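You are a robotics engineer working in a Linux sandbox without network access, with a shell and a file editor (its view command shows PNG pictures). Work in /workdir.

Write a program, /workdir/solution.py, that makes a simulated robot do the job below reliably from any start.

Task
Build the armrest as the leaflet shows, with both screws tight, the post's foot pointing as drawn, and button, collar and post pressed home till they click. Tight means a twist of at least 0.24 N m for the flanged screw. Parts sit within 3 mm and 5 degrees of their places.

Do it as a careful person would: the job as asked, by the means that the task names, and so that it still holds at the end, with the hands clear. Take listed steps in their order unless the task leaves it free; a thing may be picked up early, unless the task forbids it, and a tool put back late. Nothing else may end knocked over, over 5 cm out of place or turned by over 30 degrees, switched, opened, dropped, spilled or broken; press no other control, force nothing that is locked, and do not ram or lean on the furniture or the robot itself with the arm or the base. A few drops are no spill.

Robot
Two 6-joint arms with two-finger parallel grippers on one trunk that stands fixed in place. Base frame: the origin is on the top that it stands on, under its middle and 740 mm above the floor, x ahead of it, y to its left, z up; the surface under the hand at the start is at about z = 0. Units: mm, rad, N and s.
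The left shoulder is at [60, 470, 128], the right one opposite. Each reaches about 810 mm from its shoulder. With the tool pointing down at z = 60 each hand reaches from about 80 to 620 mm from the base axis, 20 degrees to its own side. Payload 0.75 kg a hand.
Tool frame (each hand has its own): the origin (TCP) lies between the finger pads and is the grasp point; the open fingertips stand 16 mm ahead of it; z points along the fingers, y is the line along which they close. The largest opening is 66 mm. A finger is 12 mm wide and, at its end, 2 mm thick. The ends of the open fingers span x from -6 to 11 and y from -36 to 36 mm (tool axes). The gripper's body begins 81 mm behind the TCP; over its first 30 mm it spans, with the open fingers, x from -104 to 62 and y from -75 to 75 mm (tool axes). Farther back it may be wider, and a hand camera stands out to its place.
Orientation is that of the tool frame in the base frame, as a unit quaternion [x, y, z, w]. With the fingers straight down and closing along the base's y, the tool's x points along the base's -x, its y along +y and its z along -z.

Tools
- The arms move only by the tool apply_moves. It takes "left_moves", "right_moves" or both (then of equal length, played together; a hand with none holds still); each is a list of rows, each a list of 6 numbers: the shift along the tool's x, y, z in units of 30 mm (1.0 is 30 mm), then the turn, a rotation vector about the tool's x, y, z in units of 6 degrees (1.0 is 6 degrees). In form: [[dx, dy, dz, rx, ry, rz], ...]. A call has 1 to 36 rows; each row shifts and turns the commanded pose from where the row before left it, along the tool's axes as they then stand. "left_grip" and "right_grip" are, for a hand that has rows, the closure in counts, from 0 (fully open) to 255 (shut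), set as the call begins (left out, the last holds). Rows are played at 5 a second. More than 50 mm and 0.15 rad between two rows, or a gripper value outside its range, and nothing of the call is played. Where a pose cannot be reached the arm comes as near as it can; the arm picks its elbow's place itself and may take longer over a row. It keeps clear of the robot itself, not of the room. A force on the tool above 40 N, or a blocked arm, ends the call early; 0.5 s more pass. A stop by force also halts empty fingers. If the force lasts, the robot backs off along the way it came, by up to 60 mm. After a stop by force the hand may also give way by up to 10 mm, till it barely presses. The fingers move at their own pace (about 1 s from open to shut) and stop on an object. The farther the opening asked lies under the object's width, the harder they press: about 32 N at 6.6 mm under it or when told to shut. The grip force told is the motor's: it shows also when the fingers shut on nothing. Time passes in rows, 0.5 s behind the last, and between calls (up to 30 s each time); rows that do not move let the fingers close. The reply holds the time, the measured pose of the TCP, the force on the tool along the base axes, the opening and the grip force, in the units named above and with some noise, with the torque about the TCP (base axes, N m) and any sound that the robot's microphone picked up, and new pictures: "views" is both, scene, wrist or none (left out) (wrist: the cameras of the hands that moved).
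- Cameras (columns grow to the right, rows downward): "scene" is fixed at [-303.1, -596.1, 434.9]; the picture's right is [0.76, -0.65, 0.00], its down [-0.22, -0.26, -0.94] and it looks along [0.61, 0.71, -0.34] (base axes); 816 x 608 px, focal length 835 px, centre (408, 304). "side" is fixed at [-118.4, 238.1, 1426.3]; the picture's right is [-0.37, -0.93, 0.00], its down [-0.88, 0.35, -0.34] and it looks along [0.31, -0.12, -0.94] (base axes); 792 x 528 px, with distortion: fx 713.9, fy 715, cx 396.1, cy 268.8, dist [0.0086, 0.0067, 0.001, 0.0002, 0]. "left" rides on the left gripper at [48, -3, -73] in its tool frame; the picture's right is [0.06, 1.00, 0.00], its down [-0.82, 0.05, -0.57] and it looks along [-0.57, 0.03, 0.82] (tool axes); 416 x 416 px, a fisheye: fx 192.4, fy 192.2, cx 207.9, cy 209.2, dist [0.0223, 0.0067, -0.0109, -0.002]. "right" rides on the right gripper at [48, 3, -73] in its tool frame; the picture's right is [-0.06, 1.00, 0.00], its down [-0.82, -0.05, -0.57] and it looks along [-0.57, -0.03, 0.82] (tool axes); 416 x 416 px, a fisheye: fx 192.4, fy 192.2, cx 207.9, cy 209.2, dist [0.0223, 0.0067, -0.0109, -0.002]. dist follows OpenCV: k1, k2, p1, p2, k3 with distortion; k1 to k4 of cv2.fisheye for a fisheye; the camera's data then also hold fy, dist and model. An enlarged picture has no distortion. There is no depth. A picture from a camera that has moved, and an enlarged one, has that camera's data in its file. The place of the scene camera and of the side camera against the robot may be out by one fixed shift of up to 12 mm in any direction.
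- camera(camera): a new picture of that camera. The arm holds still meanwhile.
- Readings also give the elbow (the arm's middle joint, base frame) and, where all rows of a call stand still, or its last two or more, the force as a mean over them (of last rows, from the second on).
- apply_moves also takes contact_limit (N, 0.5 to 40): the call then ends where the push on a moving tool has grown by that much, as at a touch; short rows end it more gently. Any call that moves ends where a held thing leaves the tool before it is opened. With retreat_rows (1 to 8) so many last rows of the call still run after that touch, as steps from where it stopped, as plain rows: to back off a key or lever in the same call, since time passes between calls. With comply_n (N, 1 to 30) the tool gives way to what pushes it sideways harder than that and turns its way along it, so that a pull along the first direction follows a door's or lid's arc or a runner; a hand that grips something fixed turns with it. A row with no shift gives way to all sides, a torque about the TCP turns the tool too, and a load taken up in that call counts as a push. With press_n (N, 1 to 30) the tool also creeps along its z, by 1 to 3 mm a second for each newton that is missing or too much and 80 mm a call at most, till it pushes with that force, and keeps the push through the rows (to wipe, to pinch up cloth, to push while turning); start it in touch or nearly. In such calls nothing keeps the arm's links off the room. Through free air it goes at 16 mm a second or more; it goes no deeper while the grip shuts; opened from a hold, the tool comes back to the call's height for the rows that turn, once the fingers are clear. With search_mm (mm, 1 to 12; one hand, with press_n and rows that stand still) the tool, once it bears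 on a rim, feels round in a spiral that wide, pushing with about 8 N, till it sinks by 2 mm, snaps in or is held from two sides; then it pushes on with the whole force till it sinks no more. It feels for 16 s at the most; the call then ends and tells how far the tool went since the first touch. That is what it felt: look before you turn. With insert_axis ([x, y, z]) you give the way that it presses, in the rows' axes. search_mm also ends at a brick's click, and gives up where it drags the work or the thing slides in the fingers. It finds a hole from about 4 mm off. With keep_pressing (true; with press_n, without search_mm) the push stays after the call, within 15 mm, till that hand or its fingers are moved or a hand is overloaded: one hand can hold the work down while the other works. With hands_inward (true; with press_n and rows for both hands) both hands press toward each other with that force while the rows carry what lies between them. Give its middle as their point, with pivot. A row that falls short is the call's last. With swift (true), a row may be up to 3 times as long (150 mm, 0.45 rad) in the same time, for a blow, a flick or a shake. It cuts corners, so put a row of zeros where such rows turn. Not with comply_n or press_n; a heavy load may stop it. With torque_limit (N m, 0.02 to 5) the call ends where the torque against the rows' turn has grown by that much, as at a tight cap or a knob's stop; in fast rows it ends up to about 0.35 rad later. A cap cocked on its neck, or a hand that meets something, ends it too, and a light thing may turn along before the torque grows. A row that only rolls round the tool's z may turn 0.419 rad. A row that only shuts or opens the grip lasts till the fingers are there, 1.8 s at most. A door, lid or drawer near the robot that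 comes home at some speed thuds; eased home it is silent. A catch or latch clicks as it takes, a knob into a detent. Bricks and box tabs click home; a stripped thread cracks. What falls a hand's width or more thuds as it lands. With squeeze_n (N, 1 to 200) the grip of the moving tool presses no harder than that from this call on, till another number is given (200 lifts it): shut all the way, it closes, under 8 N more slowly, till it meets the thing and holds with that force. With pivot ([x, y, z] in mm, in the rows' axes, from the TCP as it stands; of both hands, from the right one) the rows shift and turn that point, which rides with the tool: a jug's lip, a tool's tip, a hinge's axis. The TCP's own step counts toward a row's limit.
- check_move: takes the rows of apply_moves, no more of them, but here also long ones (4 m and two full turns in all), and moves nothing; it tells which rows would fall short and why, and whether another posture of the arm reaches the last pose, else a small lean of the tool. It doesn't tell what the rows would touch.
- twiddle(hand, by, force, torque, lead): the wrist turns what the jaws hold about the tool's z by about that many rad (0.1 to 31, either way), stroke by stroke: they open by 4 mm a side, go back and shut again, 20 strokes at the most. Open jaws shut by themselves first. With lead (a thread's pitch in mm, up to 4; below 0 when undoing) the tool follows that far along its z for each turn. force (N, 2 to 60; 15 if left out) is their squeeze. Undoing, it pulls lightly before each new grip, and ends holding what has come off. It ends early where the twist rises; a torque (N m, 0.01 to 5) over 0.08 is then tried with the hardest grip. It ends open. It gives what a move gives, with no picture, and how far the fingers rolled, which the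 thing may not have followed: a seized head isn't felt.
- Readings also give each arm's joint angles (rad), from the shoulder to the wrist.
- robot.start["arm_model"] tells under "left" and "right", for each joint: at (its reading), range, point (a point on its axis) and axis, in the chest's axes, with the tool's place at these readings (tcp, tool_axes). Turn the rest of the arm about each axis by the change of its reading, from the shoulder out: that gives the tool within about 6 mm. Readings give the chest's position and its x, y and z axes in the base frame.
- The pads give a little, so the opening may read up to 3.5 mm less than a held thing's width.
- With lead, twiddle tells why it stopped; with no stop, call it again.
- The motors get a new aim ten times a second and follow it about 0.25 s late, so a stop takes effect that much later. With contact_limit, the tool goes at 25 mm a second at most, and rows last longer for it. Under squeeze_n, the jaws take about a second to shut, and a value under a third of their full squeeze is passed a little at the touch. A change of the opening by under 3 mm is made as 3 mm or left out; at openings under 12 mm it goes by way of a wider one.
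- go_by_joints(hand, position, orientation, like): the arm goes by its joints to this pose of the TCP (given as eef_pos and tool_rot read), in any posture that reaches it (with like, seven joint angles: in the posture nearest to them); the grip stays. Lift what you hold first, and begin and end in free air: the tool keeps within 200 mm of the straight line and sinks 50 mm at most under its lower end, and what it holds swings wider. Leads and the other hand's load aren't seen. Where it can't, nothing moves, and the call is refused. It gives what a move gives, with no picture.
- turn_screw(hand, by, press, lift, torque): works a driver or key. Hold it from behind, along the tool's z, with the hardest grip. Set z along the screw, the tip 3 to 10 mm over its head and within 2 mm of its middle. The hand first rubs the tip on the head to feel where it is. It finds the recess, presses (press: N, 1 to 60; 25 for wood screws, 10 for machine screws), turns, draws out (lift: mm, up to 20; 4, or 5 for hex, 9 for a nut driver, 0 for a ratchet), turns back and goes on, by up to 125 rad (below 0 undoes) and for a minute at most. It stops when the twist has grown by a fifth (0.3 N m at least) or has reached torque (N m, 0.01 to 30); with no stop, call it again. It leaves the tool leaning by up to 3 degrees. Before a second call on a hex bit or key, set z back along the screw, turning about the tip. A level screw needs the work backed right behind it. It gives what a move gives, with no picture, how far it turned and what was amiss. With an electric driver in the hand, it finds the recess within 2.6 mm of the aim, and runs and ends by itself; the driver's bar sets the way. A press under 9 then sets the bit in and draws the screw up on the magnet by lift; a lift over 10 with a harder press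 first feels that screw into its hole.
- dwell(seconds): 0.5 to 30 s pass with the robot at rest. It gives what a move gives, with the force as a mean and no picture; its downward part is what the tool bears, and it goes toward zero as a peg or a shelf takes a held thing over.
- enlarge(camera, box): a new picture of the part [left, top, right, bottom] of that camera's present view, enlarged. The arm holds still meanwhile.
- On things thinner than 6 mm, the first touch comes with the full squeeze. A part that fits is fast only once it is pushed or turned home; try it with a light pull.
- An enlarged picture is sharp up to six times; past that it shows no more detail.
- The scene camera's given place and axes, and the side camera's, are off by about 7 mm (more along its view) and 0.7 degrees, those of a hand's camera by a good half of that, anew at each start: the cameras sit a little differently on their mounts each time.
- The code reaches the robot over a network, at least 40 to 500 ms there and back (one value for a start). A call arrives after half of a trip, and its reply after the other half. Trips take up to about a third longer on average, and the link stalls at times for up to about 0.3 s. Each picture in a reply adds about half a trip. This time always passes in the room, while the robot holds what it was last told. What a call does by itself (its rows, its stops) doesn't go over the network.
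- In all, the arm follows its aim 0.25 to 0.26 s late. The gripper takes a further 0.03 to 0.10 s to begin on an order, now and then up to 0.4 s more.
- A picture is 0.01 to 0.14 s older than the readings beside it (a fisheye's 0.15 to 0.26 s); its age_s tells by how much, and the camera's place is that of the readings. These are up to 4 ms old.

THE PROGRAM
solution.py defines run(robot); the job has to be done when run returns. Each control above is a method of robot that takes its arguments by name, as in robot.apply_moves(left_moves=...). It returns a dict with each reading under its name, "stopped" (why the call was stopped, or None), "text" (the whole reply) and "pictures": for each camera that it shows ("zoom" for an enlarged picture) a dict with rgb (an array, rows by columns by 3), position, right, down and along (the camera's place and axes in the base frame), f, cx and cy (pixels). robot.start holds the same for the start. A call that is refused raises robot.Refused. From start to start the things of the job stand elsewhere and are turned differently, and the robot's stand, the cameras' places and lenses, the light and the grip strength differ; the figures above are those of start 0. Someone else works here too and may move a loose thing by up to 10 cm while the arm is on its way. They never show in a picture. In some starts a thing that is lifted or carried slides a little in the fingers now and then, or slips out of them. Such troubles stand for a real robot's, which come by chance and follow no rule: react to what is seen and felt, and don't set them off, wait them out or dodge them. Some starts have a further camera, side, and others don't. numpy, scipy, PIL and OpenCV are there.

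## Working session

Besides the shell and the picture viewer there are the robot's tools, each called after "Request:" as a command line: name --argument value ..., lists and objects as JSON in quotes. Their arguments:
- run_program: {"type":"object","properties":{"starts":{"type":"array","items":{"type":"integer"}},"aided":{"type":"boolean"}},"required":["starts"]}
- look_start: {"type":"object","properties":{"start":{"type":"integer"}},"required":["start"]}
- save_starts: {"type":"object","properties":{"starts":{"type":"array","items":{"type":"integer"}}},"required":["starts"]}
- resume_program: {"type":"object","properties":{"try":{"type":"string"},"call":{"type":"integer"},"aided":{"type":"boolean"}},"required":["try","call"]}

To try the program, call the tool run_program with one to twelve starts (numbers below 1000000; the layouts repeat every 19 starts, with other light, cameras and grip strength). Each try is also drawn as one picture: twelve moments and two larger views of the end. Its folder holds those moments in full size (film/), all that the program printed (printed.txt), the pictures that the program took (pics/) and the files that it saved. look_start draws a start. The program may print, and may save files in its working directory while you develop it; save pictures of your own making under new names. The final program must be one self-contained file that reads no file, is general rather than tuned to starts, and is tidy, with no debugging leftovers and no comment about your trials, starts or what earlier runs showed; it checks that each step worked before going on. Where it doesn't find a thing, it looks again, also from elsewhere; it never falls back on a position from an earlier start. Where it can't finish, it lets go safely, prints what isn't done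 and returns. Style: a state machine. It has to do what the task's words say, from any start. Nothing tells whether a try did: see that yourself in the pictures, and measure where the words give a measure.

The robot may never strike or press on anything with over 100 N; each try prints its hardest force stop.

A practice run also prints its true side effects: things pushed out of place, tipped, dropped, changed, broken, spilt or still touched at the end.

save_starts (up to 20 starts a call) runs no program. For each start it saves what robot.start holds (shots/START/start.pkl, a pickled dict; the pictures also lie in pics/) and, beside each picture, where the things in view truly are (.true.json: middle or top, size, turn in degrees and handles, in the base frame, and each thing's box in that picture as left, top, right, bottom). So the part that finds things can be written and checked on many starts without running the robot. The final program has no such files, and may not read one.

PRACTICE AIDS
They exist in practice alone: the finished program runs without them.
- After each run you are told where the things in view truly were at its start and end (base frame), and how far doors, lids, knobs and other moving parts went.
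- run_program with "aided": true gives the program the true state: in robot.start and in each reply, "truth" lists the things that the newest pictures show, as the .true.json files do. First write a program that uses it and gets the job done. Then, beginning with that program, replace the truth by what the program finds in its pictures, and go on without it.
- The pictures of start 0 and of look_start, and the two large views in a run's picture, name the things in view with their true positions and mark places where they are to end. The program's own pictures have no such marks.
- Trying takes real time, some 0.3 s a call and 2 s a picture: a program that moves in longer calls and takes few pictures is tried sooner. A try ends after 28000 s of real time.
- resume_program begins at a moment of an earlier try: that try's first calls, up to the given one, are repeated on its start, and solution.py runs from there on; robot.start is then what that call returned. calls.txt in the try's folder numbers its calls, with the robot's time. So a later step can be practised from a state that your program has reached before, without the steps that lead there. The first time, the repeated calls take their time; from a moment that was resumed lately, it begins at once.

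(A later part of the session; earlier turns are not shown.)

```bash
cd /workdir && cat dev/m_stock.py dev/m_move.py dev/m_cell.py
```

```text
from m_move import *


# ---------------------------------------------------------------------------
# Taking stock: finding the jig, the leaflet and every loose thing
# ---------------------------------------------------------------------------
class Finder(Mover):
    # Rounds of points to look at from afar, in the jig's frame, each with the hand's turn.
    OUTLOOKS = ([(-170, -130, 15), (130, -140, 70), (-170, 130, 15), (130, 140, 70)],
                [(0, -330, 40), (150, -20, 40), (-200, -260, -30), (-190, 0, 60), (0, 330, 40)])

    def find_fixtures(self, pictures):
        """Lays the jig's frame by the given pictures, then ties both hands to it. Returns their wide views."""
        fits = {name: find_jig(View(picture), self.jig_shape) for name, picture in pictures.items()}
        most = max(fit.count for fit in fits.values())
        fits = {name: fit for name, fit in fits.items() if fit.share > 0.5 and fit.count > 0.3 * most}
        if self.jig is None:
            if not fits:
                raise Trouble("the pad is not to be seen")
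            yaw = np.average([heading(fit.T[:3, 0]) for fit in fits.values()], weights=[1 if name in self.lens else 20 for name in fits])
            self.jig = pose(np.mean([fit.p for fit in fits.values()], 0) * (1, 1, 0), about(EZ, yaw))
            self.pad.T = self.jig.copy()
        views = [self.tie(hand) for hand in sorted(self.hands, key=lambda hand: apart(hand.T, self.jig)[0])]
        self.find_leaflet(views)
        return views

    def tie(self, hand):
        """Ties a hand to the jig, from where it stands or else from over the jig. Returns its wide view."""
        side = np.sign(hand.chain.shoulder[1])
        for attempt in range(4):
            if attempt or math.dist(hand.T[:2, 3], self.jig[:2, 3]) > 240:
                over = pose(apply(self.jig, (-50, side * (130 - 20 * attempt), 235)), about(EZ, -12 * side * attempt) @ DOWN)
                self.travel(hand, hand.joints_for(over, Planner.POSTURE))
            hand.pause(opening=Hand.OPEN)
            if (hand.calibrate_mount() or attempt > 1) and self.look(hand, (apply(self.jig, (-20, 0, 10)), 170)):
                return hand.views[0]
        raise Trouble(f"the {hand.side} hand does not see the jig")

    def find_leaflet(self, views):
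        """The leaflet's stand is the one tall thing near the work."""
        self.leaflet.T = None
        sights = [self.sight(view) for view in views]
        places = level_grid(self.jig[0, 3] + np.arange(90, 280, 5), np.arange(-520, 100, 5), 0).reshape(-1, 3)
        for T in propose(sights, LEAFLET, LEAFLET.rests[0], places, range(-20, 21, 2))[:1]:
            fit = fit_shape(views, LEAFLET.shape, T, spread((8, 8, 0.5), (0.3, 0.3, 3)), self.screens(), (8, 5, 3))
            self.note("leaflet", None, fit.p, fit.share, likeness(sights, LEAFLET.marks, fit.T[:3, :3], fit.p[None])[0])
            if likeness(sights, LEAFLET.marks, fit.T[:3, :3], fit.p[None])[0] > 0.5:
                self.leaflet.T = fit.T
                return
        raise Trouble("the leaflet is not to be seen")

    def missing(self):
        return [thing for thing in self.things if thing.T is None]

    def search(self, views=()):
        """Looks for all missing things: first where they last were, then all over the bench."""
        views, tried = list(views), []
        rounds = [[(thing.last * (1, 1, 0), turn) for thing in self.missing() if thing.last is not None for turn in (10, 80)]]
        rounds += [[(apply(self.jig, (x, y, 0)), turn) for x, y, turn in outlooks] for outlooks in self.OUTLOOKS]
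        for outlooks in rounds:
            if outlooks and self.missing():
                for point, turn in outlooks:
                    hand = self.glance(point, 290, turn)
                    views += hand.views[:1] if hand else []
                for thing in self.missing():
                    if thing.kind.levels and views:
                        self.spot_large(thing, views)
                self.spot_small(views, tried)

    def spot_large(self, thing, views):
        sights, best = [self.sight(view) for view in views], Fit(np.eye(4))
        for k, level in enumerate(thing.kind.levels):
            if best.score < (1.6 if k == 1 else 1.3):
                places = level_grid(np.arange(90, 720, 6), np.arange(-500, 560, 6), level).reshape(-1, 3)
                best = max(recognise(sights, thing.kind, places, self.screens()) + [best], key=lambda fit: fit.score)
        if thing.kind.flip is not None and best.score > 0:
            start = thing.kind.resting(best.T @ thing.kind.flip)
            other = best_fit(views, thing.kind.shape, start, spread((6, 6, 1.5), (1.5, 1.5, 5), offset=best.T[:3, 3] / 2 - start[:3, 3] / 2), self.screens())
            best = max(best, scored(sights, thing.kind, other), key=lambda fit: fit.score)
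        self.note("large", None, thing, best)
        if best.score > 1.1:
            thing.T = thing.kind.resting(best.T)

    def spot_small(self, views, tried):
        """Goes to the patches that most views agree on and sees what they are."""
        for _ in range(9):
            if all(thing.kind.levels for thing in self.missing()):
                return
            patches = [(*middle, min(1, area / 120), k) for k, view in enumerate(views)
                       for middle, area in self.sight(view).patches()
                       if area < 6000 and all(np.linalg.norm(middle - spot) > 24 for spot in tried)]
            if not patches:
                return
            points, weights, owners = np.split(np.array(patches), (3, 4), 1)
            near = (np.linalg.norm(points[:, None] - points, axis=2) < 20) * weights.T
            support = sum((near * (owners.T == k)).max(1) for k in range(len(views)))
            if support.max() < 0.6:
                return
            tried.append(np.average(points, 0, near[support.argmax()]))
            self.examine(tried[-1], views, min(support.max(), 4))

    def examine(self, spot, views, support):
        """Tells from close by, and if need be from several sides, which small part lies at a spot, and how."""
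        loose = [thing for thing in self.things if not thing.fixed and not thing.kind.levels]
        places = footings(self.jig_shape, self.jig, spot, 34, 2)
        for thing in (self.plate, self.sleeve):
            if thing.fixed:
                tops = footings(thing.kind.shape, thing.T, spot, 34, 2)
                places = np.r_[places, tops[tops[:, 2] > 0]]
        sights, options, ranked = [], [], []
        for turn in (70, -10, 130):
            hand = self.glance(spot, 190, turn, 28)
            if hand is None:
                continue
            views.append(hand.views[0])
            sights.append(self.sight(hand.views[-1]))
            for kind in dict.fromkeys(thing.kind for thing in loose):
                fits = recognise(sights[-1:], kind, places, self.screens(), range(0, 360, 15))
                options += [(kind, rest, fit.T) for rest, fit in enumerate(fits) if fit.score > 0.45]
            ranked = sorted(((self.weigh(sights, kind, T) + 0.15 * (rest == 0), kind.name, rest, k)
                             for k, (kind, rest, T) in enumerate(options)), reverse=True)
            self.note("examine", hand, spot, support, [(name, rest, round(score, 2)) for score, name, rest, _ in ranked[:4]], [(options[k][0], options[k][2]) for *_, k in ranked[:1]])
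            if not ranked or ranked[0][0] < 0.6:
                return
            rival = next((option[0] for option in ranked if option[1:3] != ranked[0][1:3]), 0)
            if ranked[0][0] > 1.9 - 0.5 * len(sights) and ranked[0][0] - rival > 0.35 / len(sights) ** 2:
                break
        if ranked and ranked[0][0] + 0.15 * support > 1.3:
            kind, _, T = options[ranked[0][3]]
            thing = min((thing for thing in loose if thing.kind is kind),
                        key=lambda thing: -1 if thing.T is None else np.linalg.norm(thing.middle - spot))
            if thing.T is None or ranked[0][0] > 1.6:
                thing.T = T

    def weigh(self, sights, kind, T):
        """The mean score of a pose over pictures that may each be a little off."""
        prior = spread((2.5, 2.5, 1), (kind.lean, kind.lean, 4))
        fits = [fit_shape([sight.view], kind.shape, T, prior, self.screens(), (9, 6, 4, 2.5)) for sight in sights]
        return np.mean([scored([sight], kind, fit).score for sight, fit in zip(sights, fits)])

    def find_studs(self):
        """Measures just where the pad's studs stand."""
        hand = self.glance(apply(self.pad.T, (0, 0, STUD_TOP)), 210, 20)
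        if hand is None:
            raise Trouble("no hand can look at the pad")
        for y in (STUD, -STUD):
            hand.picture(apply(self.pad.T, (0, y, 45)), 18)
        if not self.refit(hand, self.pad, 2.5):
            raise Trouble("the pad's studs are not to be seen")
from m_find import *


# ---------------------------------------------------------------------------
# Going places and looking
# ---------------------------------------------------------------------------
class Mover(Cell):
    PARKED = {"left": pose((340, 380, 250), about(EZ, -20) @ DOWN), "right": pose((300, -430, 250), about(EZ, 20) @ DOWN)}

    def park(self, hand):
        if apart(hand.T, self.PARKED[hand.side])[0] > 40:
            self.drive(hand, hand.joints_for(self.PARKED[hand.side], Planner.POSTURE))

    def drive(self, hand, goal, opening=None):
        path = Planner(self, hand).route(goal, max(hand.opening, opening or 0))
        if path is None:
            raise Trouble(f"no free way for the {hand.side} hand")
        hand.take_aim()
        hand.glide(path, 28 if hand.held else 42, opening=opening)

    def travel(self, hand, goal, opening=None):
        self.park(self.other(hand))
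        self.drive(hand, goal, opening)

    def retreat(self, hand):
        """Lifts the hand, and what it holds, out of whatever it stands in."""
        planner = Planner(self, hand)
        for _ in range(7):
            if planner.margin(hand.q, hand.balls(hand.opening), planner.room) > 9:
                return
            path = None
            if hand.q[4] > 0.25:
                path = None if hand.held else hand.line(hand.T @ pose(-25 * EZ))
                path = path or hand.line(shifted(hand.T, 25 * EZ))
            hand.glide(path or [hand.sunk(-25, TIP)], 7, free=False)

    def look(self, hand, *spots):
        """A wide picture and close ones of (point, radius); the jig in them corrects the hand."""
        hand.pause()
        feet = [(*arm.chain.shoulder[:2], z, radius) for arm in self.hands for z, radius in ((10, 115), (100, 75))]
        hand.picture().mask_balls(np.r_[limb_balls(self.other(hand)), feet])
        for point, radius in spots:
            hand.picture(point, radius)
        return self.sight_jig(hand)

    def glance(self, point, far, turn, slant=14, hands=None):
        """Looks at a point with the nearest hand that can; tells which one did."""
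        for hand in hands or sorted(self.hands, key=lambda hand: np.linalg.norm(point - hand.chain.shoulder)):
            q = Planner(self, hand).vantage(point, far, turn if hand.side == "right" else -turn, slant)
            if q is not None:
                self.travel(hand, q, Hand.OPEN)
                self.look(hand, (point, 45) if far < 220 else (apply(self.jig, (-20, 0, 10)), 170))
                return hand
        return None

    def sight(self, view, skip=None):
        """The picture sorted by colour, with all known things in it accounted for."""
        sight = Sight(view)
        sight.explain(self.jig_shape, self.jig, self.jig_spots)
        for thing in self.things:
            if thing.T is not None and thing is not skip:
                sight.explain(thing.kind.shape, self.where(thing))
        sight.sort((50, -500), self.jig[:2, 3] + (140 if self.leaflet.T is None else 330, 560))
        return sight

    def match(self, hand, thing, centre, prior):
        """Fits a thing to the hand's closest pictures."""
        views = sorted(hand.views, key=lambda view: view.f)[-1 - (thing.kind.radius > 40):]
        return best_fit(views, thing.kind.in_hand if thing is hand.held else thing.kind.shape, centre, prior, self.screens(thing))

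    def refit(self, hand, thing, slack=1.5):
        """Measures a part of the armrest in the hand's present pictures, if they show enough of it."""
        fit = self.match(hand, thing, thing.T, spread((slack, slack, 0.1), (0.05, 0.05, slack / 3)))
        self.note("refit", hand, thing, fit)
        if fit.share > 0.5 and fit.count > 40:
            thing.T = fit.T
        return thing.T is fit.T
from m_plan import *


# ---------------------------------------------------------------------------
# The bench: the jig, the things on it and both hands
# ---------------------------------------------------------------------------
class Cell:
    def __init__(self, robot):
        self.robot = robot
        self.clock, self.deadline = 0.0, 2800.0     # seconds
        self.lens = {side: View(robot.start["pictures"][side]) for side in ("left", "right")}
        self.hands = [Hand(self, side) for side in ("left", "right")]
        self.jig_shape, self.jig_spots, self.wall_shape = jig_shape(), jig_spots_shape(), wall_shape()
        self.jig = None
        self.pad, self.leaflet = Thing(PAD, fixed=True), Thing(LEAFLET, fixed=True)
        self.plate, self.driver, self.sleeve, self.post = Thing(PLATE), Thing(DRIVER), Thing(SLEEVE), Thing(POST)
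        self.screws = [Thing(SCREW), Thing(SCREW)]
        self.spring, self.button, self.collar = Thing(SPRING), Thing(BUTTON), Thing(COLLAR)
        self.things = [Thing(STAND, np.eye(4), fixed=True), self.pad, self.leaflet, self.plate, self.driver, self.sleeve,
                       self.post, *self.screws, self.spring, self.button, self.collar]
        self.heard = []
        self.attempt = None     # the stance of the latest try at taking something
        self.home = None        # where the screwdriver lay when it was first taken

    def call(self, control, **arguments):
        if self.clock > self.deadline:
            raise Overdue
        try:
            reply = getattr(self.robot, control)(**arguments)
        except self.robot.Refused as refusal:
            raise Trouble(f"{control} was refused: {refusal}") from refusal
        self.clock = reply.get("time_s", self.clock + 1)
        if "left_eef_pos" in reply:
            for hand in self.hands:
                hand.read(reply)
        if "heard" in reply:
            self.heard.append(str(reply["heard"]))
        return reply

    def other(self, hand):
        return self.hands[1 - self.hands.index(hand)]

    def where(self, thing):
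        for hand in self.hands:
            if hand.held is thing:
                return hand.T @ hand.hold
        return thing.T

    def screens(self, skip=None):
        """What may hide an edge."""
        found = [(t.kind.shape, self.where(t), 1.0) for t in self.things if t is not skip and t.T is not None]
        return found if skip is self.jig_shape else found + [(self.jig_shape, self.jig, -0.6)]

    def fit_jig(self, hand, doubt):
        """The jig as the hand's present pictures show it, and what they alone tell of its pose."""
        prior, others, start = np.linalg.inv(4 * doubt), self.screens(self.jig_shape), self.jig
        views = sorted(hand.views, key=lambda view: view.f)
        if math.degrees(math.sqrt(np.trace(doubt[3:, 3:]))) < 0.9:
            start = fit_shape(views[:1], self.jig_shape, start, prior, others, (3, 2), self.jig).T
        else:
            start = search_shape(views[0], self.jig_shape, start, 36, others, turns=range(-8, 9, 2))[1]
            fits = []
            for tip in ((0, 0), (2.5, 0), (-2.5, 0), (0, 2.5), (0, -2.5)):
                tipped = nudged(start, np.r_[0, 0, 0, np.radians(tip), 0])
                fits.append(fit_shape(views[:1], self.jig_shape, tipped, prior, others, (5, 4, 3, 2), self.jig))
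            start = max(fits, key=lambda fit: fit.share - 0.3 * fit.rms).T
        fit = fit_shape(views, self.jig_shape, start, prior, others, (4, 2.5, 2), self.jig)
        return fit, np.linalg.inv(fit.cov) - prior + spread(100, 30)

    def sight_jig(self, hand):
        """Corrects the hand's calibration by the jig, if its present pictures show enough of it. Tells whether they did."""
        T = hand.T
        lever, doubt = carried(self.jig[:3, 3] - T[:3, 3]), hand.calibration.doubt(hand.q)
        fit, information = self.fit_jig(hand, lever @ doubt @ lever.T)
        self.note("jig", hand, fit.share, fit.count, gap(fit.T, self.jig) * (1, 1, 1, 57, 57, 57))
        if fit.share < 0.62 and fit.count > 60:
            wider = self.fit_jig(hand, lever @ (doubt + np.linalg.inv(spread(5, 1.2))) @ lever.T)
            self.note("jig wider", hand, wider[0].share, wider[0].count, gap(wider[0].T, self.jig) * (1, 1, 1, 57, 57, 57))
            if wider[0].share > fit.share + 0.15 and wider[0].count > 300:
                fit, information = wider
        if fit.share < 0.55 or fit.count < (80 if hand.calibration.sightings else 400):
            return False
        error = np.linalg.solve(information, np.linalg.inv(fit.cov) @ gap(fit.T, self.jig))
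        error = np.where(np.abs(error) < 2 * np.abs(gap(fit.T, self.jig)) + 1e-3, error, gap(fit.T, self.jig))
        back = np.linalg.inv(lever)
        hand.calibration.learn(hand.q, self.jig @ inv(nudged(self.jig, error)) @ T, 2 * back @ np.linalg.inv(information) @ back.T)
        hand.refresh()
        return True
```

```bash
cd /workdir && cat dev/m_hand.py
```

```text
from m_kin import *
from m_shapes import *


# ---------------------------------------------------------------------------
# One arm: where its tool truly is, and moving it there against the joints' friction
# ---------------------------------------------------------------------------
class Trouble(Exception):
    """A step did not work."""


class Overdue(Exception):
    """The job has taken too long to go on with."""


class Stopped(Trouble):
    """The robot ended a move early."""


class Calibration:
    """Maps joint readings to the tool's true pose, learnt from sightings of the jig.

    Unknowns: joint offsets, sag of three joints, shift and turn of the base, twist of the tool."""
    PRIOR = np.r_[np.radians([1, 1.5, 1.5, 3, 3, 4]), np.radians([0.4, 0.4, 0.8]), 15, 15, 3, math.radians(1),
                  1.5, 1, 1, np.radians([0.5, 0.5, 1])]
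    UNEXPLAINED = np.diag(np.r_[0.5, 0.5, 0.5, np.radians([0.15, 0.15, 0.15])] ** 2)

    def __init__(self, chain):
        self.chain = chain
        self.x = np.zeros(len(self.PRIOR))
        self.cov = np.diag(self.PRIOR ** 2)
        self.sightings = []
        self.rest = (np.zeros(6), np.zeros(6))      # joints and unexplained twist of the last sighting

    def loads(self, q):
        """Rough weight moments on shoulder, elbow and wrist pitch, each up to about 1."""
        fore = math.sin(q[1] + q[2])
        hand = math.cos(q[1] + q[2]) * math.cos(q[3]) * math.sin(q[4]) + fore * math.cos(q[4])
        pitch = math.cos(q[1] + q[2]) * math.sin(q[4]) + fore * math.cos(q[3]) * math.cos(q[4])
        loads = np.zeros((6, 3))
        loads[1, 0] = 0.55 * math.sin(q[1] + self.chain.crank) + 0.35 * fore + 0.1 * hand
        loads[2, 1] = 0.8 * fore + 0.2 * hand
        loads[4, 2] = pitch
        return loads

    def bend(self, q):
        return self.x[:6] + self.loads(q) @ self.x[6:9]

    def ends(self):
        return pose(self.x[9:12], rot_z(self.x[12])), pose(self.x[13:16], rot(self.x[16:19]))

    def modelled(self, q):
        base, tool = self.ends()
        return base @ self.chain.forward(q + self.bend(q)) @ tool

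    def leftover(self, q):
        return self.rest[1] * math.exp(-np.linalg.norm(q - self.rest[0]) / 0.6)

    def forward(self, q):
        return nudged(self.modelled(q), self.leftover(q))

    def inverse(self, T, near, margin=0.02):
        base, tool = self.ends()
        q = near
        for _ in range(3):
            bent = self.chain.inverse(inv(base) @ nudged(T, -self.leftover(q)) @ inv(tool), near + self.bend(near), -0.12)
            if bent is None:
                return None
            q = bent - self.bend(q)
        return q if self.chain.allows(q, margin) else None

    def slopes(self, q):
        T, J = self.modelled(q), self.chain.jacobian(q + self.bend(q))
        tool = np.kron(np.eye(2), T[:3, :3])
        return np.c_[J, J @ self.loads(q), np.eye(6)[:, :3], np.r_[cross(EZ, T[:3, 3]), EZ], tool]

    def doubt(self, q):
        """Covariance of the tool's pose."""
        A = self.slopes(q)
        return A @ self.cov @ A.T + 2 * self.UNEXPLAINED

    def learn(self, q, T, cov):
        """Takes in that the tool was seen at T with these readings."""
        self.sightings = [s for s in self.sightings if np.abs(s[0] - q).max() > 0.04][-50:] + [(q.copy(), T, cov)]
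        for _ in range(3):
            H = np.diag(self.PRIOR ** -2.0)
            g = -H @ self.x
            for joints, seen, noise in self.sightings:
                A, r = self.slopes(joints), gap(seen, self.modelled(joints))
                W = np.linalg.inv(noise + self.UNEXPLAINED)
                W = W / max(1, math.sqrt(r @ W @ r) / 4) if len(self.sightings) > 3 else W
                H, g = H + A.T @ W @ A, g + A.T @ W @ r
            self.x = self.x + np.linalg.solve(H, g)
        self.cov = np.linalg.inv(H)
        self.rest = (q.copy(), self.UNEXPLAINED @ np.linalg.solve(self.UNEXPLAINED + cov, gap(T, self.modelled(q))))


class Hand:
    FRICTION = vec(1.5, 2, 2, 3, 5, 3.5) * 1e-3       # how far an aim leads a sliding joint
    DRAG = vec(0, 26, 5, 0, 0, 0) * 1e-3              # how much farther under its full weight
    SAG = vec(0, 34, 4, 0, 0, 0) * 1e-3               # how far that weight pulls it off its aim
    JERK = vec(1.3, 2.5, 3, 3.5, 3.5, 3) * 1e-3       # how unevenly a joint breaks loose
    STIFFNESS = vec(100, 340, 380, 65, 90, 15) * 1e3  # N mm per rad
    OPEN = 66.0

    def __init__(self, cell, side):
        self.cell, self.side = cell, side
        start = cell.robot.start
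        self.chain = Chain(start["arm_model"][side], vec(*start["chest position"]).round())
        self.calibration = Calibration(self.chain)
        self.read(start)
        self.aim = self.q.copy()            # the commanded joint angles
        self.adrift = True                  # whether the robot's own aim may differ from them
        self.bias = np.zeros(6)             # what has been learnt beyond SAG
        self.roughness = np.ones(6)         # and as a factor on the friction
        self.mount = inv(self.chain.forward(self.q)) @ View(start["pictures"][side]).told
        self.told_mount = self.mount.copy()
        self.views = []                     # pictures taken since the last move
        self.held = None                    # the thing in the fingers
        self.hold = None                    # its pose in the tool's frame
        self.felt = False                   # whether a touch has told its height in the fingers
        self.source = None                  # the stance in which it was taken
        self.mishaps = collections.Counter()    # what speaks against grasps that have gone wrong

    # -- readings ----------------------------------------------------------
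    def read(self, reply):
        self.readings = list(reply[self.side + "_joint angles"])
        q = np.array(self.readings)[Chain.JOINTS] * self.chain.signs
        told = pose(reply[self.side + "_eef_pos"], Rotation.from_quat(reply[self.side + "_tool_rot"]).as_matrix())
        J, weights = self.chain.jacobian(q), vec(0.15, 0.15, 0.15, 1e-3, 1e-3, 1e-3) ** -2
        H = (J.T * weights) @ J + np.eye(6) / 6e-4 ** 2
        self.q = q + np.linalg.solve(H, (J.T * weights) @ gap(told, self.chain.forward(q)))
        self.opening = reply[self.side + "_gripper_width"]
        self.squeeze = reply[self.side + "_gripper_force"]
        self.force = vec(*reply.get(self.side + "_mean force", reply[self.side + "_force"]))
        self.torque = vec(*reply[self.side + "_wrist_torque"])

    @property
    def T(self):
        return self.calibration.forward(self.q)

    @property
    def touching(self):
        return self.force[2] > 7

    def joints_for(self, T, near=None, margin=0.02):
        return self.calibration.inverse(T, self.q if near is None else near, margin)

    def balls(self, opening):
        """Balls that fill the gripper and its load, in the tool's frame."""
        balls = hand_balls(int(round(opening)))
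        if self.held:
            points = apply(self.hold, self.held.kind.points)
            balls = np.r_[balls, np.c_[points, np.ones(len(points))]]
        return balls

    # -- moving ------------------------------------------------------------
    def closure(self, opening):
        return int(np.clip(round(255 * (1 - opening / self.OPEN)), 0, 255))

    def band(self, q):
        """Middle and half width of the range of aims, less the readings, in which the joints stay put."""
        weight, sag = self.calibration.loads(q).sum(1), 0.0
        if self.held:
            sag = self.held.kind.weight * self.slopes(q, apply(self.hold, self.held.kind.middle))[2] / self.STIFFNESS
        return self.bias - self.SAG * weight + sag, self.roughness * (self.FRICTION + self.DRAG * np.abs(weight)) + 0.6 * np.abs(sag) * (self.DRAG > 0)

    def aim_for(self, q, way):
        """The aim that brings the joints to rest at q, coming from below (way 1) or from above (way -1)."""
        lead, friction = self.band(q)
        return q + lead + way * friction

    def way(self):
        """Where in their bands the joints stand: -1 and 1 are the edges."""
        lead, friction = self.band(self.q)
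        return (self.aim - self.q - lead) / friction

    def send(self, aims, opening=None, free=True, **options):
        """Commands these joint angles, a row each. `free` says that the tool touches nothing."""
        if opening is not None:
            options[self.side + "_grip"] = self.closure(opening)
        before, aims = self.q, self.bridged(aims)
        self.views = []
        for first in range(0, len(aims), 36):
            poses = [self.chain.forward(aim) for aim in [self.aim] + aims[first:first + 36]]
            steps = [inv(a) @ b for a, b in zip(poses, poses[1:])]
            rows = [np.r_[step[:3, 3] / 30, np.degrees(rotvec(step[:3, :3])) / 6].round(7).tolist() for step in steps]
            reply = self.cell.call("apply_moves", **{self.side + "_moves": rows}, **options)
            self.aim = aims[first + len(rows) - 1].copy()
            short = any("out of reach" in key for key in reply)
            if reply["stopped"] or short:
                self.aim, self.adrift = self.q.copy(), True
                if short:
                    self.take_aim()
                raise Stopped(f"the {self.side} hand was stopped: {reply['stopped'] or 'out of reach'}")
        if free and not self.touching:
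            last = aims[-1] - aims[-4] if len(aims) > 3 else self.q - before
            sliding = (np.abs(self.q - before) > 3e-3) & (np.abs(last) > 1e-3)
            way = self.way()
            expected = np.where(sliding, np.sign(last), np.clip(way, -1, 1))
            self.bias += (0.65 if len(aims) > 5 else 0.45) * (way - expected) * self.band(self.q)[1]
            self.roughness = np.clip(self.roughness + 0.1 * np.clip((way - expected) * expected, -1, 1), 0.6, 1.7)

    def take_aim(self):
        """Rows are relative, so after a stop the robot is told once where to stand."""
        if self.adrift:
            aim, T = self.q.copy(), self.chain.forward(self.q)
            self.cell.call("go_by_joints", hand=self.side, position=T[:3, 3].tolist(), like=self.readings,
                           orientation=Rotation.from_matrix(T[:3, :3]).as_quat().tolist())
            self.aim, self.adrift, self.views = aim, False, []

    def glide(self, path, pace=40.0, **options):
        """Runs through joint angles at `pace` mm a row at the most, easing in and out."""
        points = [self.q] + list(path)
        steps = [np.zeros(6)] + [b - a for a, b in zip(points, points[1:])]
        poses = [self.chain.forward(q) for q in points]
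        lengths = [0.0]
        for a, b, step in zip(poses, poses[1:], steps[1:]):
            far, turn = apart(a, b)
            lengths.append(lengths[-1] + max(far / pace, turn / min(7.5, 0.4 * pace), np.abs(step).max() / 0.2, 1e-6))
        count = max(1, math.ceil(lengths[-1] + min(2.0, lengths[-1])))
        speeds = np.minimum(1, 0.36 * np.minimum(np.arange(count) + 1.5, count - np.arange(count)))
        marks = np.cumsum(speeds) / speeds.sum() * lengths[-1]
        aims, way, last = [], np.clip(self.way(), -1, 1), self.q
        for q in np.array([np.interp(marks, lengths, column) for column in np.array(points).T]).T:
            way = np.clip(way + 5 * (q - last) / self.band(q)[1], -1, 1)
            aims.append(self.aim_for(q, way))
            last = q
        self.send(aims, **options)

    def bridged(self, aims):
        """The aims with rows put in where a step would be too long, or would cut a corner at the straight wrist."""
        out, last = [], self.aim
        for aim in aims:
            step = aim - last
            far, turn = apart(self.chain.forward(last), self.chain.forward(aim))
            count = max(far / 47, turn / (8.2 if np.abs(step[:5]).max() > 1e-9 else 23.6), 1e-6)
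            if last[4] * aim[4] < 0.02:
                count = max(count, math.sqrt(abs(step[4]) * np.abs(step[:4]).max() / 0.003))
            out += list(np.linspace(last, aim, math.ceil(count) + 1)[1:])
            last = aim
        return out

    def line(self, T, start=None):
        """Joint angles along the straight way to a pose, or None."""
        q = self.q if start is None else start
        origin = self.calibration.forward(q)
        d = gap(T, origin)
        count = math.ceil(max(np.linalg.norm(d[:3]) / 15, np.linalg.norm(d[3:]) / 0.1, 1e-6))
        path = []
        for k in range(count):
            following = self.joints_for(nudged(origin, d * (k + 1) / count), q)
            if following is None or np.abs(following - q).max() > 0.6:
                return None
            q = following
            path.append(q)
        return path

    def move(self, T, pace=12.0, **options):
        path = self.line(T)
        if path is None:
            raise Trouble(f"the {self.side} hand cannot move there in a line")
        self.glide(path, pace, **options)

    def back_off(self, distance):
        """Draws the tool back along its fingers, or lifts it where the arm cannot do that."""
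        paths = (self.line(self.T @ pose(-share * distance * EZ)) for share in (1, 0.6))
        self.glide(next((path for path in paths if path), [self.sunk(-distance, TIP)]), 10)

    def pause(self, rows=1, **options):
        self.send([self.aim] * rows, free=False, **options)

    def step_joints(self, change, rows=1, **options):
        """A small change of some joints, with their friction taken up first."""
        goal = self.aim_for(self.q + change, np.sign(change))
        goal = np.where(change > 0, np.maximum(goal, self.aim + change / 2), np.minimum(goal, self.aim + change / 2))
        goal = np.where(change == 0, self.aim, goal)
        self.send([goal - change * k / rows for k in reversed(range(rows))], **options)

    def sunk(self, depth, point, q=None):
        """The joints after the shoulder alone has lowered a point of the tool by this much."""
        q = (self.q if q is None else q).copy()
        height = apply(self.calibration.forward(q), point)[2] - depth
        for _ in range(2):
            where = apply(self.calibration.forward(q), point)
            q[1] += (where[2] - height) / ((where - self.chain.shoulder) @ rot_z(q[0])[:, 0])
        return q

    def over(self, T, point, height):
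        """The pose from which the shoulder alone lowers the tool onto T."""
        q = self.joints_for(T)
        if q is None:
            raise Trouble(f"the {self.side} hand cannot reach that far")
        return self.calibration.forward(self.sunk(-height, point, q))

    def settle(self, T, point, across, degrees, height=0.0, within=1.5, tries=8):
        """Edges about till a point of the tool, `height` over its goal, would sink onto the goal."""
        allowed = np.r_[across, across, within, np.radians(np.ones(3) * degrees)]
        for attempt in range(tries + 1):
            above = apply(self.T, point)[2] - apply(T, point)[2]
            landing = self.calibration.forward(self.sunk(above, point))
            error = gap(T @ pose(point), landing @ pose(point))
            error[2] = max(height - above, 2.5) if self.touching else height - above
            error /= allowed
            worst = max(math.hypot(*error[:2]), *np.abs(error[2:]))
            if worst < 1 or attempt == tries:
                return worst
            J = self.slopes(self.q, point)
            J[[0, 1, 3, 4, 5]] -= np.outer(J[[0, 1, 3, 4, 5], 1], J[2] / J[2, 1])
            J /= allowed[:, None]
            best = (np.inf, None)
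            for chosen in (np.flatnonzero([n >> j & 1 for j in range(6)]) for n in range(1, 64)):
                A = J[:, chosen]
                change = np.linalg.solve(A.T @ A + np.eye(len(chosen)) * 100, A.T @ error)
                cost = ((error - A @ change) ** 2).sum() + 0.35 * ((A * self.JERK[chosen]) ** 2).sum()
                if cost < best[0]:
                    best = (cost, chosen, change)
            change = np.zeros(6)
            change[best[1]] = best[2]
            self.step_joints(change, rows=2 if np.abs(change).max() > 0.012 else 1)

    def lower(self, height, point, force=6.0, tries=6):
        """Sinks a point of the tool to a height, or till the push is `force`; tells how much is left."""
        for _ in range(tries):
            left = apply(self.T, point)[2] - height
            if left < 0.5 or self.force[2] > force:
                break
            change = self.sunk(max(left, 1.5), point) - self.q
            self.step_joints(change, rows=math.ceil(left / 4), free=False)
        return apply(self.T, point)[2] - height

    def rise(self, height, point):
        """Lifts a point of the tool at least to a height."""
        for _ in range(4):
            left = height - apply(self.T, point)[2]
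            if left > 0:
                self.step_joints(self.sunk(-left - 2, point) - self.q, rows=math.ceil(left / 8), free=False)

    def slopes(self, q, point):
        """The Jacobian of a point of the tool."""
        J = self.chain.jacobian(q + self.calibration.bend(q))
        J[:3] += cross(J[3:].T, self.calibration.forward(q)[:3, :3] @ point).T
        return J

    def bearing(self, q, way, point, force):
        """The aim for a point of the tool to push down with this force at these joint angles."""
        way = np.where(np.arange(6) == 1, 1, way)
        return self.aim_for(q, way) - force * self.slopes(q, point)[2] / self.STIFFNESS

    def push(self, point, force):
        """One step toward the reading of a point of the tool that pushes straight down with this force."""
        felt = self.slopes(self.q, np.zeros(3)).T @ np.r_[self.force, 1e3 * self.torque]
        goal = self.aim + 0.55 * (felt - force * self.slopes(self.q, point)[2]) / self.STIFFNESS
        self.send([goal], free=False)

    def rub(self, point, radius):
        """Circles a point of the tool that bears on something, so that it can slip into a mouth."""
        used = vec(1, 0, 0.6, 1, 1, 0)
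        inverse = used[:, None] * np.linalg.pinv(self.slopes(self.q, point)[:3] * used, rcond=0.05)
        changes = [inverse @ (radius * math.cos(a), radius * math.sin(a), 0) for a in np.arange(10) * math.pi / 4]
        friction = self.band(self.q)[1]
        aims = [self.aim + change + np.clip(3 * change, -friction, friction) for change in changes]
        self.send(aims + [self.aim], free=False)

    def relax(self):
        self.send([self.aim_for(self.q, 0)], free=False)

    # -- seeing ------------------------------------------------------------
    def picture(self, point=None, radius=None):
        """A picture of the hand's camera: all that it sees, or a ball round a point."""
        if point is None:
            view = View(self.cell.call("camera", camera=self.side)["pictures"][self.side])
        else:
            wide = self.cell.lens[self.side]
            wide.T = self.T @ self.mount
            far = np.linalg.norm(point - wide.T[:3, 3])
            half = np.clip(wide.f * math.atan2(radius, far), wide.width / 12, wide.width / 3.4)
            middle = np.clip(wide.project(point) + 0.5, half, wide.width - half)
            box = np.r_[middle - half, middle + half].tolist()
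            view = View(self.cell.call("enlarge", camera=self.side, box=box)["pictures"]["zoom"])
        self.mask_fingers(view)
        self.views.append(view)
        self.refresh()
        return view

    def refresh(self):
        for view in self.views:
            view.T = self.T @ self.mount

    def mask_fingers(self, view, grow=0.8):
        view.T = self.mount.copy()
        view.unmasked = view.valid.copy()
        mask = np.zeros_like(view.valid)
        corners = np.r_[FINGER_OUTLINE, FINGER_OUTLINE[:1]]
        outline = np.concatenate([np.linspace(a, b, 8) for a, b in zip(corners, corners[1:])])
        for s in (1, -1):
            pixels = view.project(TIP + (outline + (0, self.opening / 2, 0)) * (1, s, 1))
            cv2.fillPoly(mask, [np.clip(pixels, -2e4, 2e4).round().astype(np.int32)], 1)
        size = 2 * math.ceil(grow * view.f / 90) + 3
        rays = view.rays(np.stack(np.meshgrid(np.arange(view.width), np.arange(view.height)), -1))
        view.valid[(cv2.dilate(mask, np.ones((size, size), np.uint8)) > 0) | (rays[..., 2] < -0.15 * rays[..., 0])] = 0

    def calibrate_mount(self):
        """Finds where the camera sits from how it sees the open fingertips; tells whether that worked."""
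        view = self.picture(apply(self.T, (3, 0, 10)), 52)
        masked, view.valid, view.T = view.valid, view.unmasked, self.told_mount
        fingers, best = finger_shape(self.opening), Fit(np.eye(4))
        for depth in np.arange(-15, 16, 2.5):
            start = search_shape(view, fingers, pose(depth * self.told_mount[:3, 2]), 45, blur=2.5)[1]
            fit = fit_shape([view], fingers, pose(start[:3, 3]), spread(6, 0.3), reach=(10, 6, 3, 2), centre=np.eye(4))
            best = max(best, fit, key=lambda f: f.share - 0.2 * f.rms)
        view.valid, view._edge_maps = masked, {}
        if best.share > 0.92:
            self.mount = inv(best.T) @ self.told_mount
        self.views.remove(view)
        self.cell.note("mount", self, best.share, best.p)
        return best.share > 0.92
```

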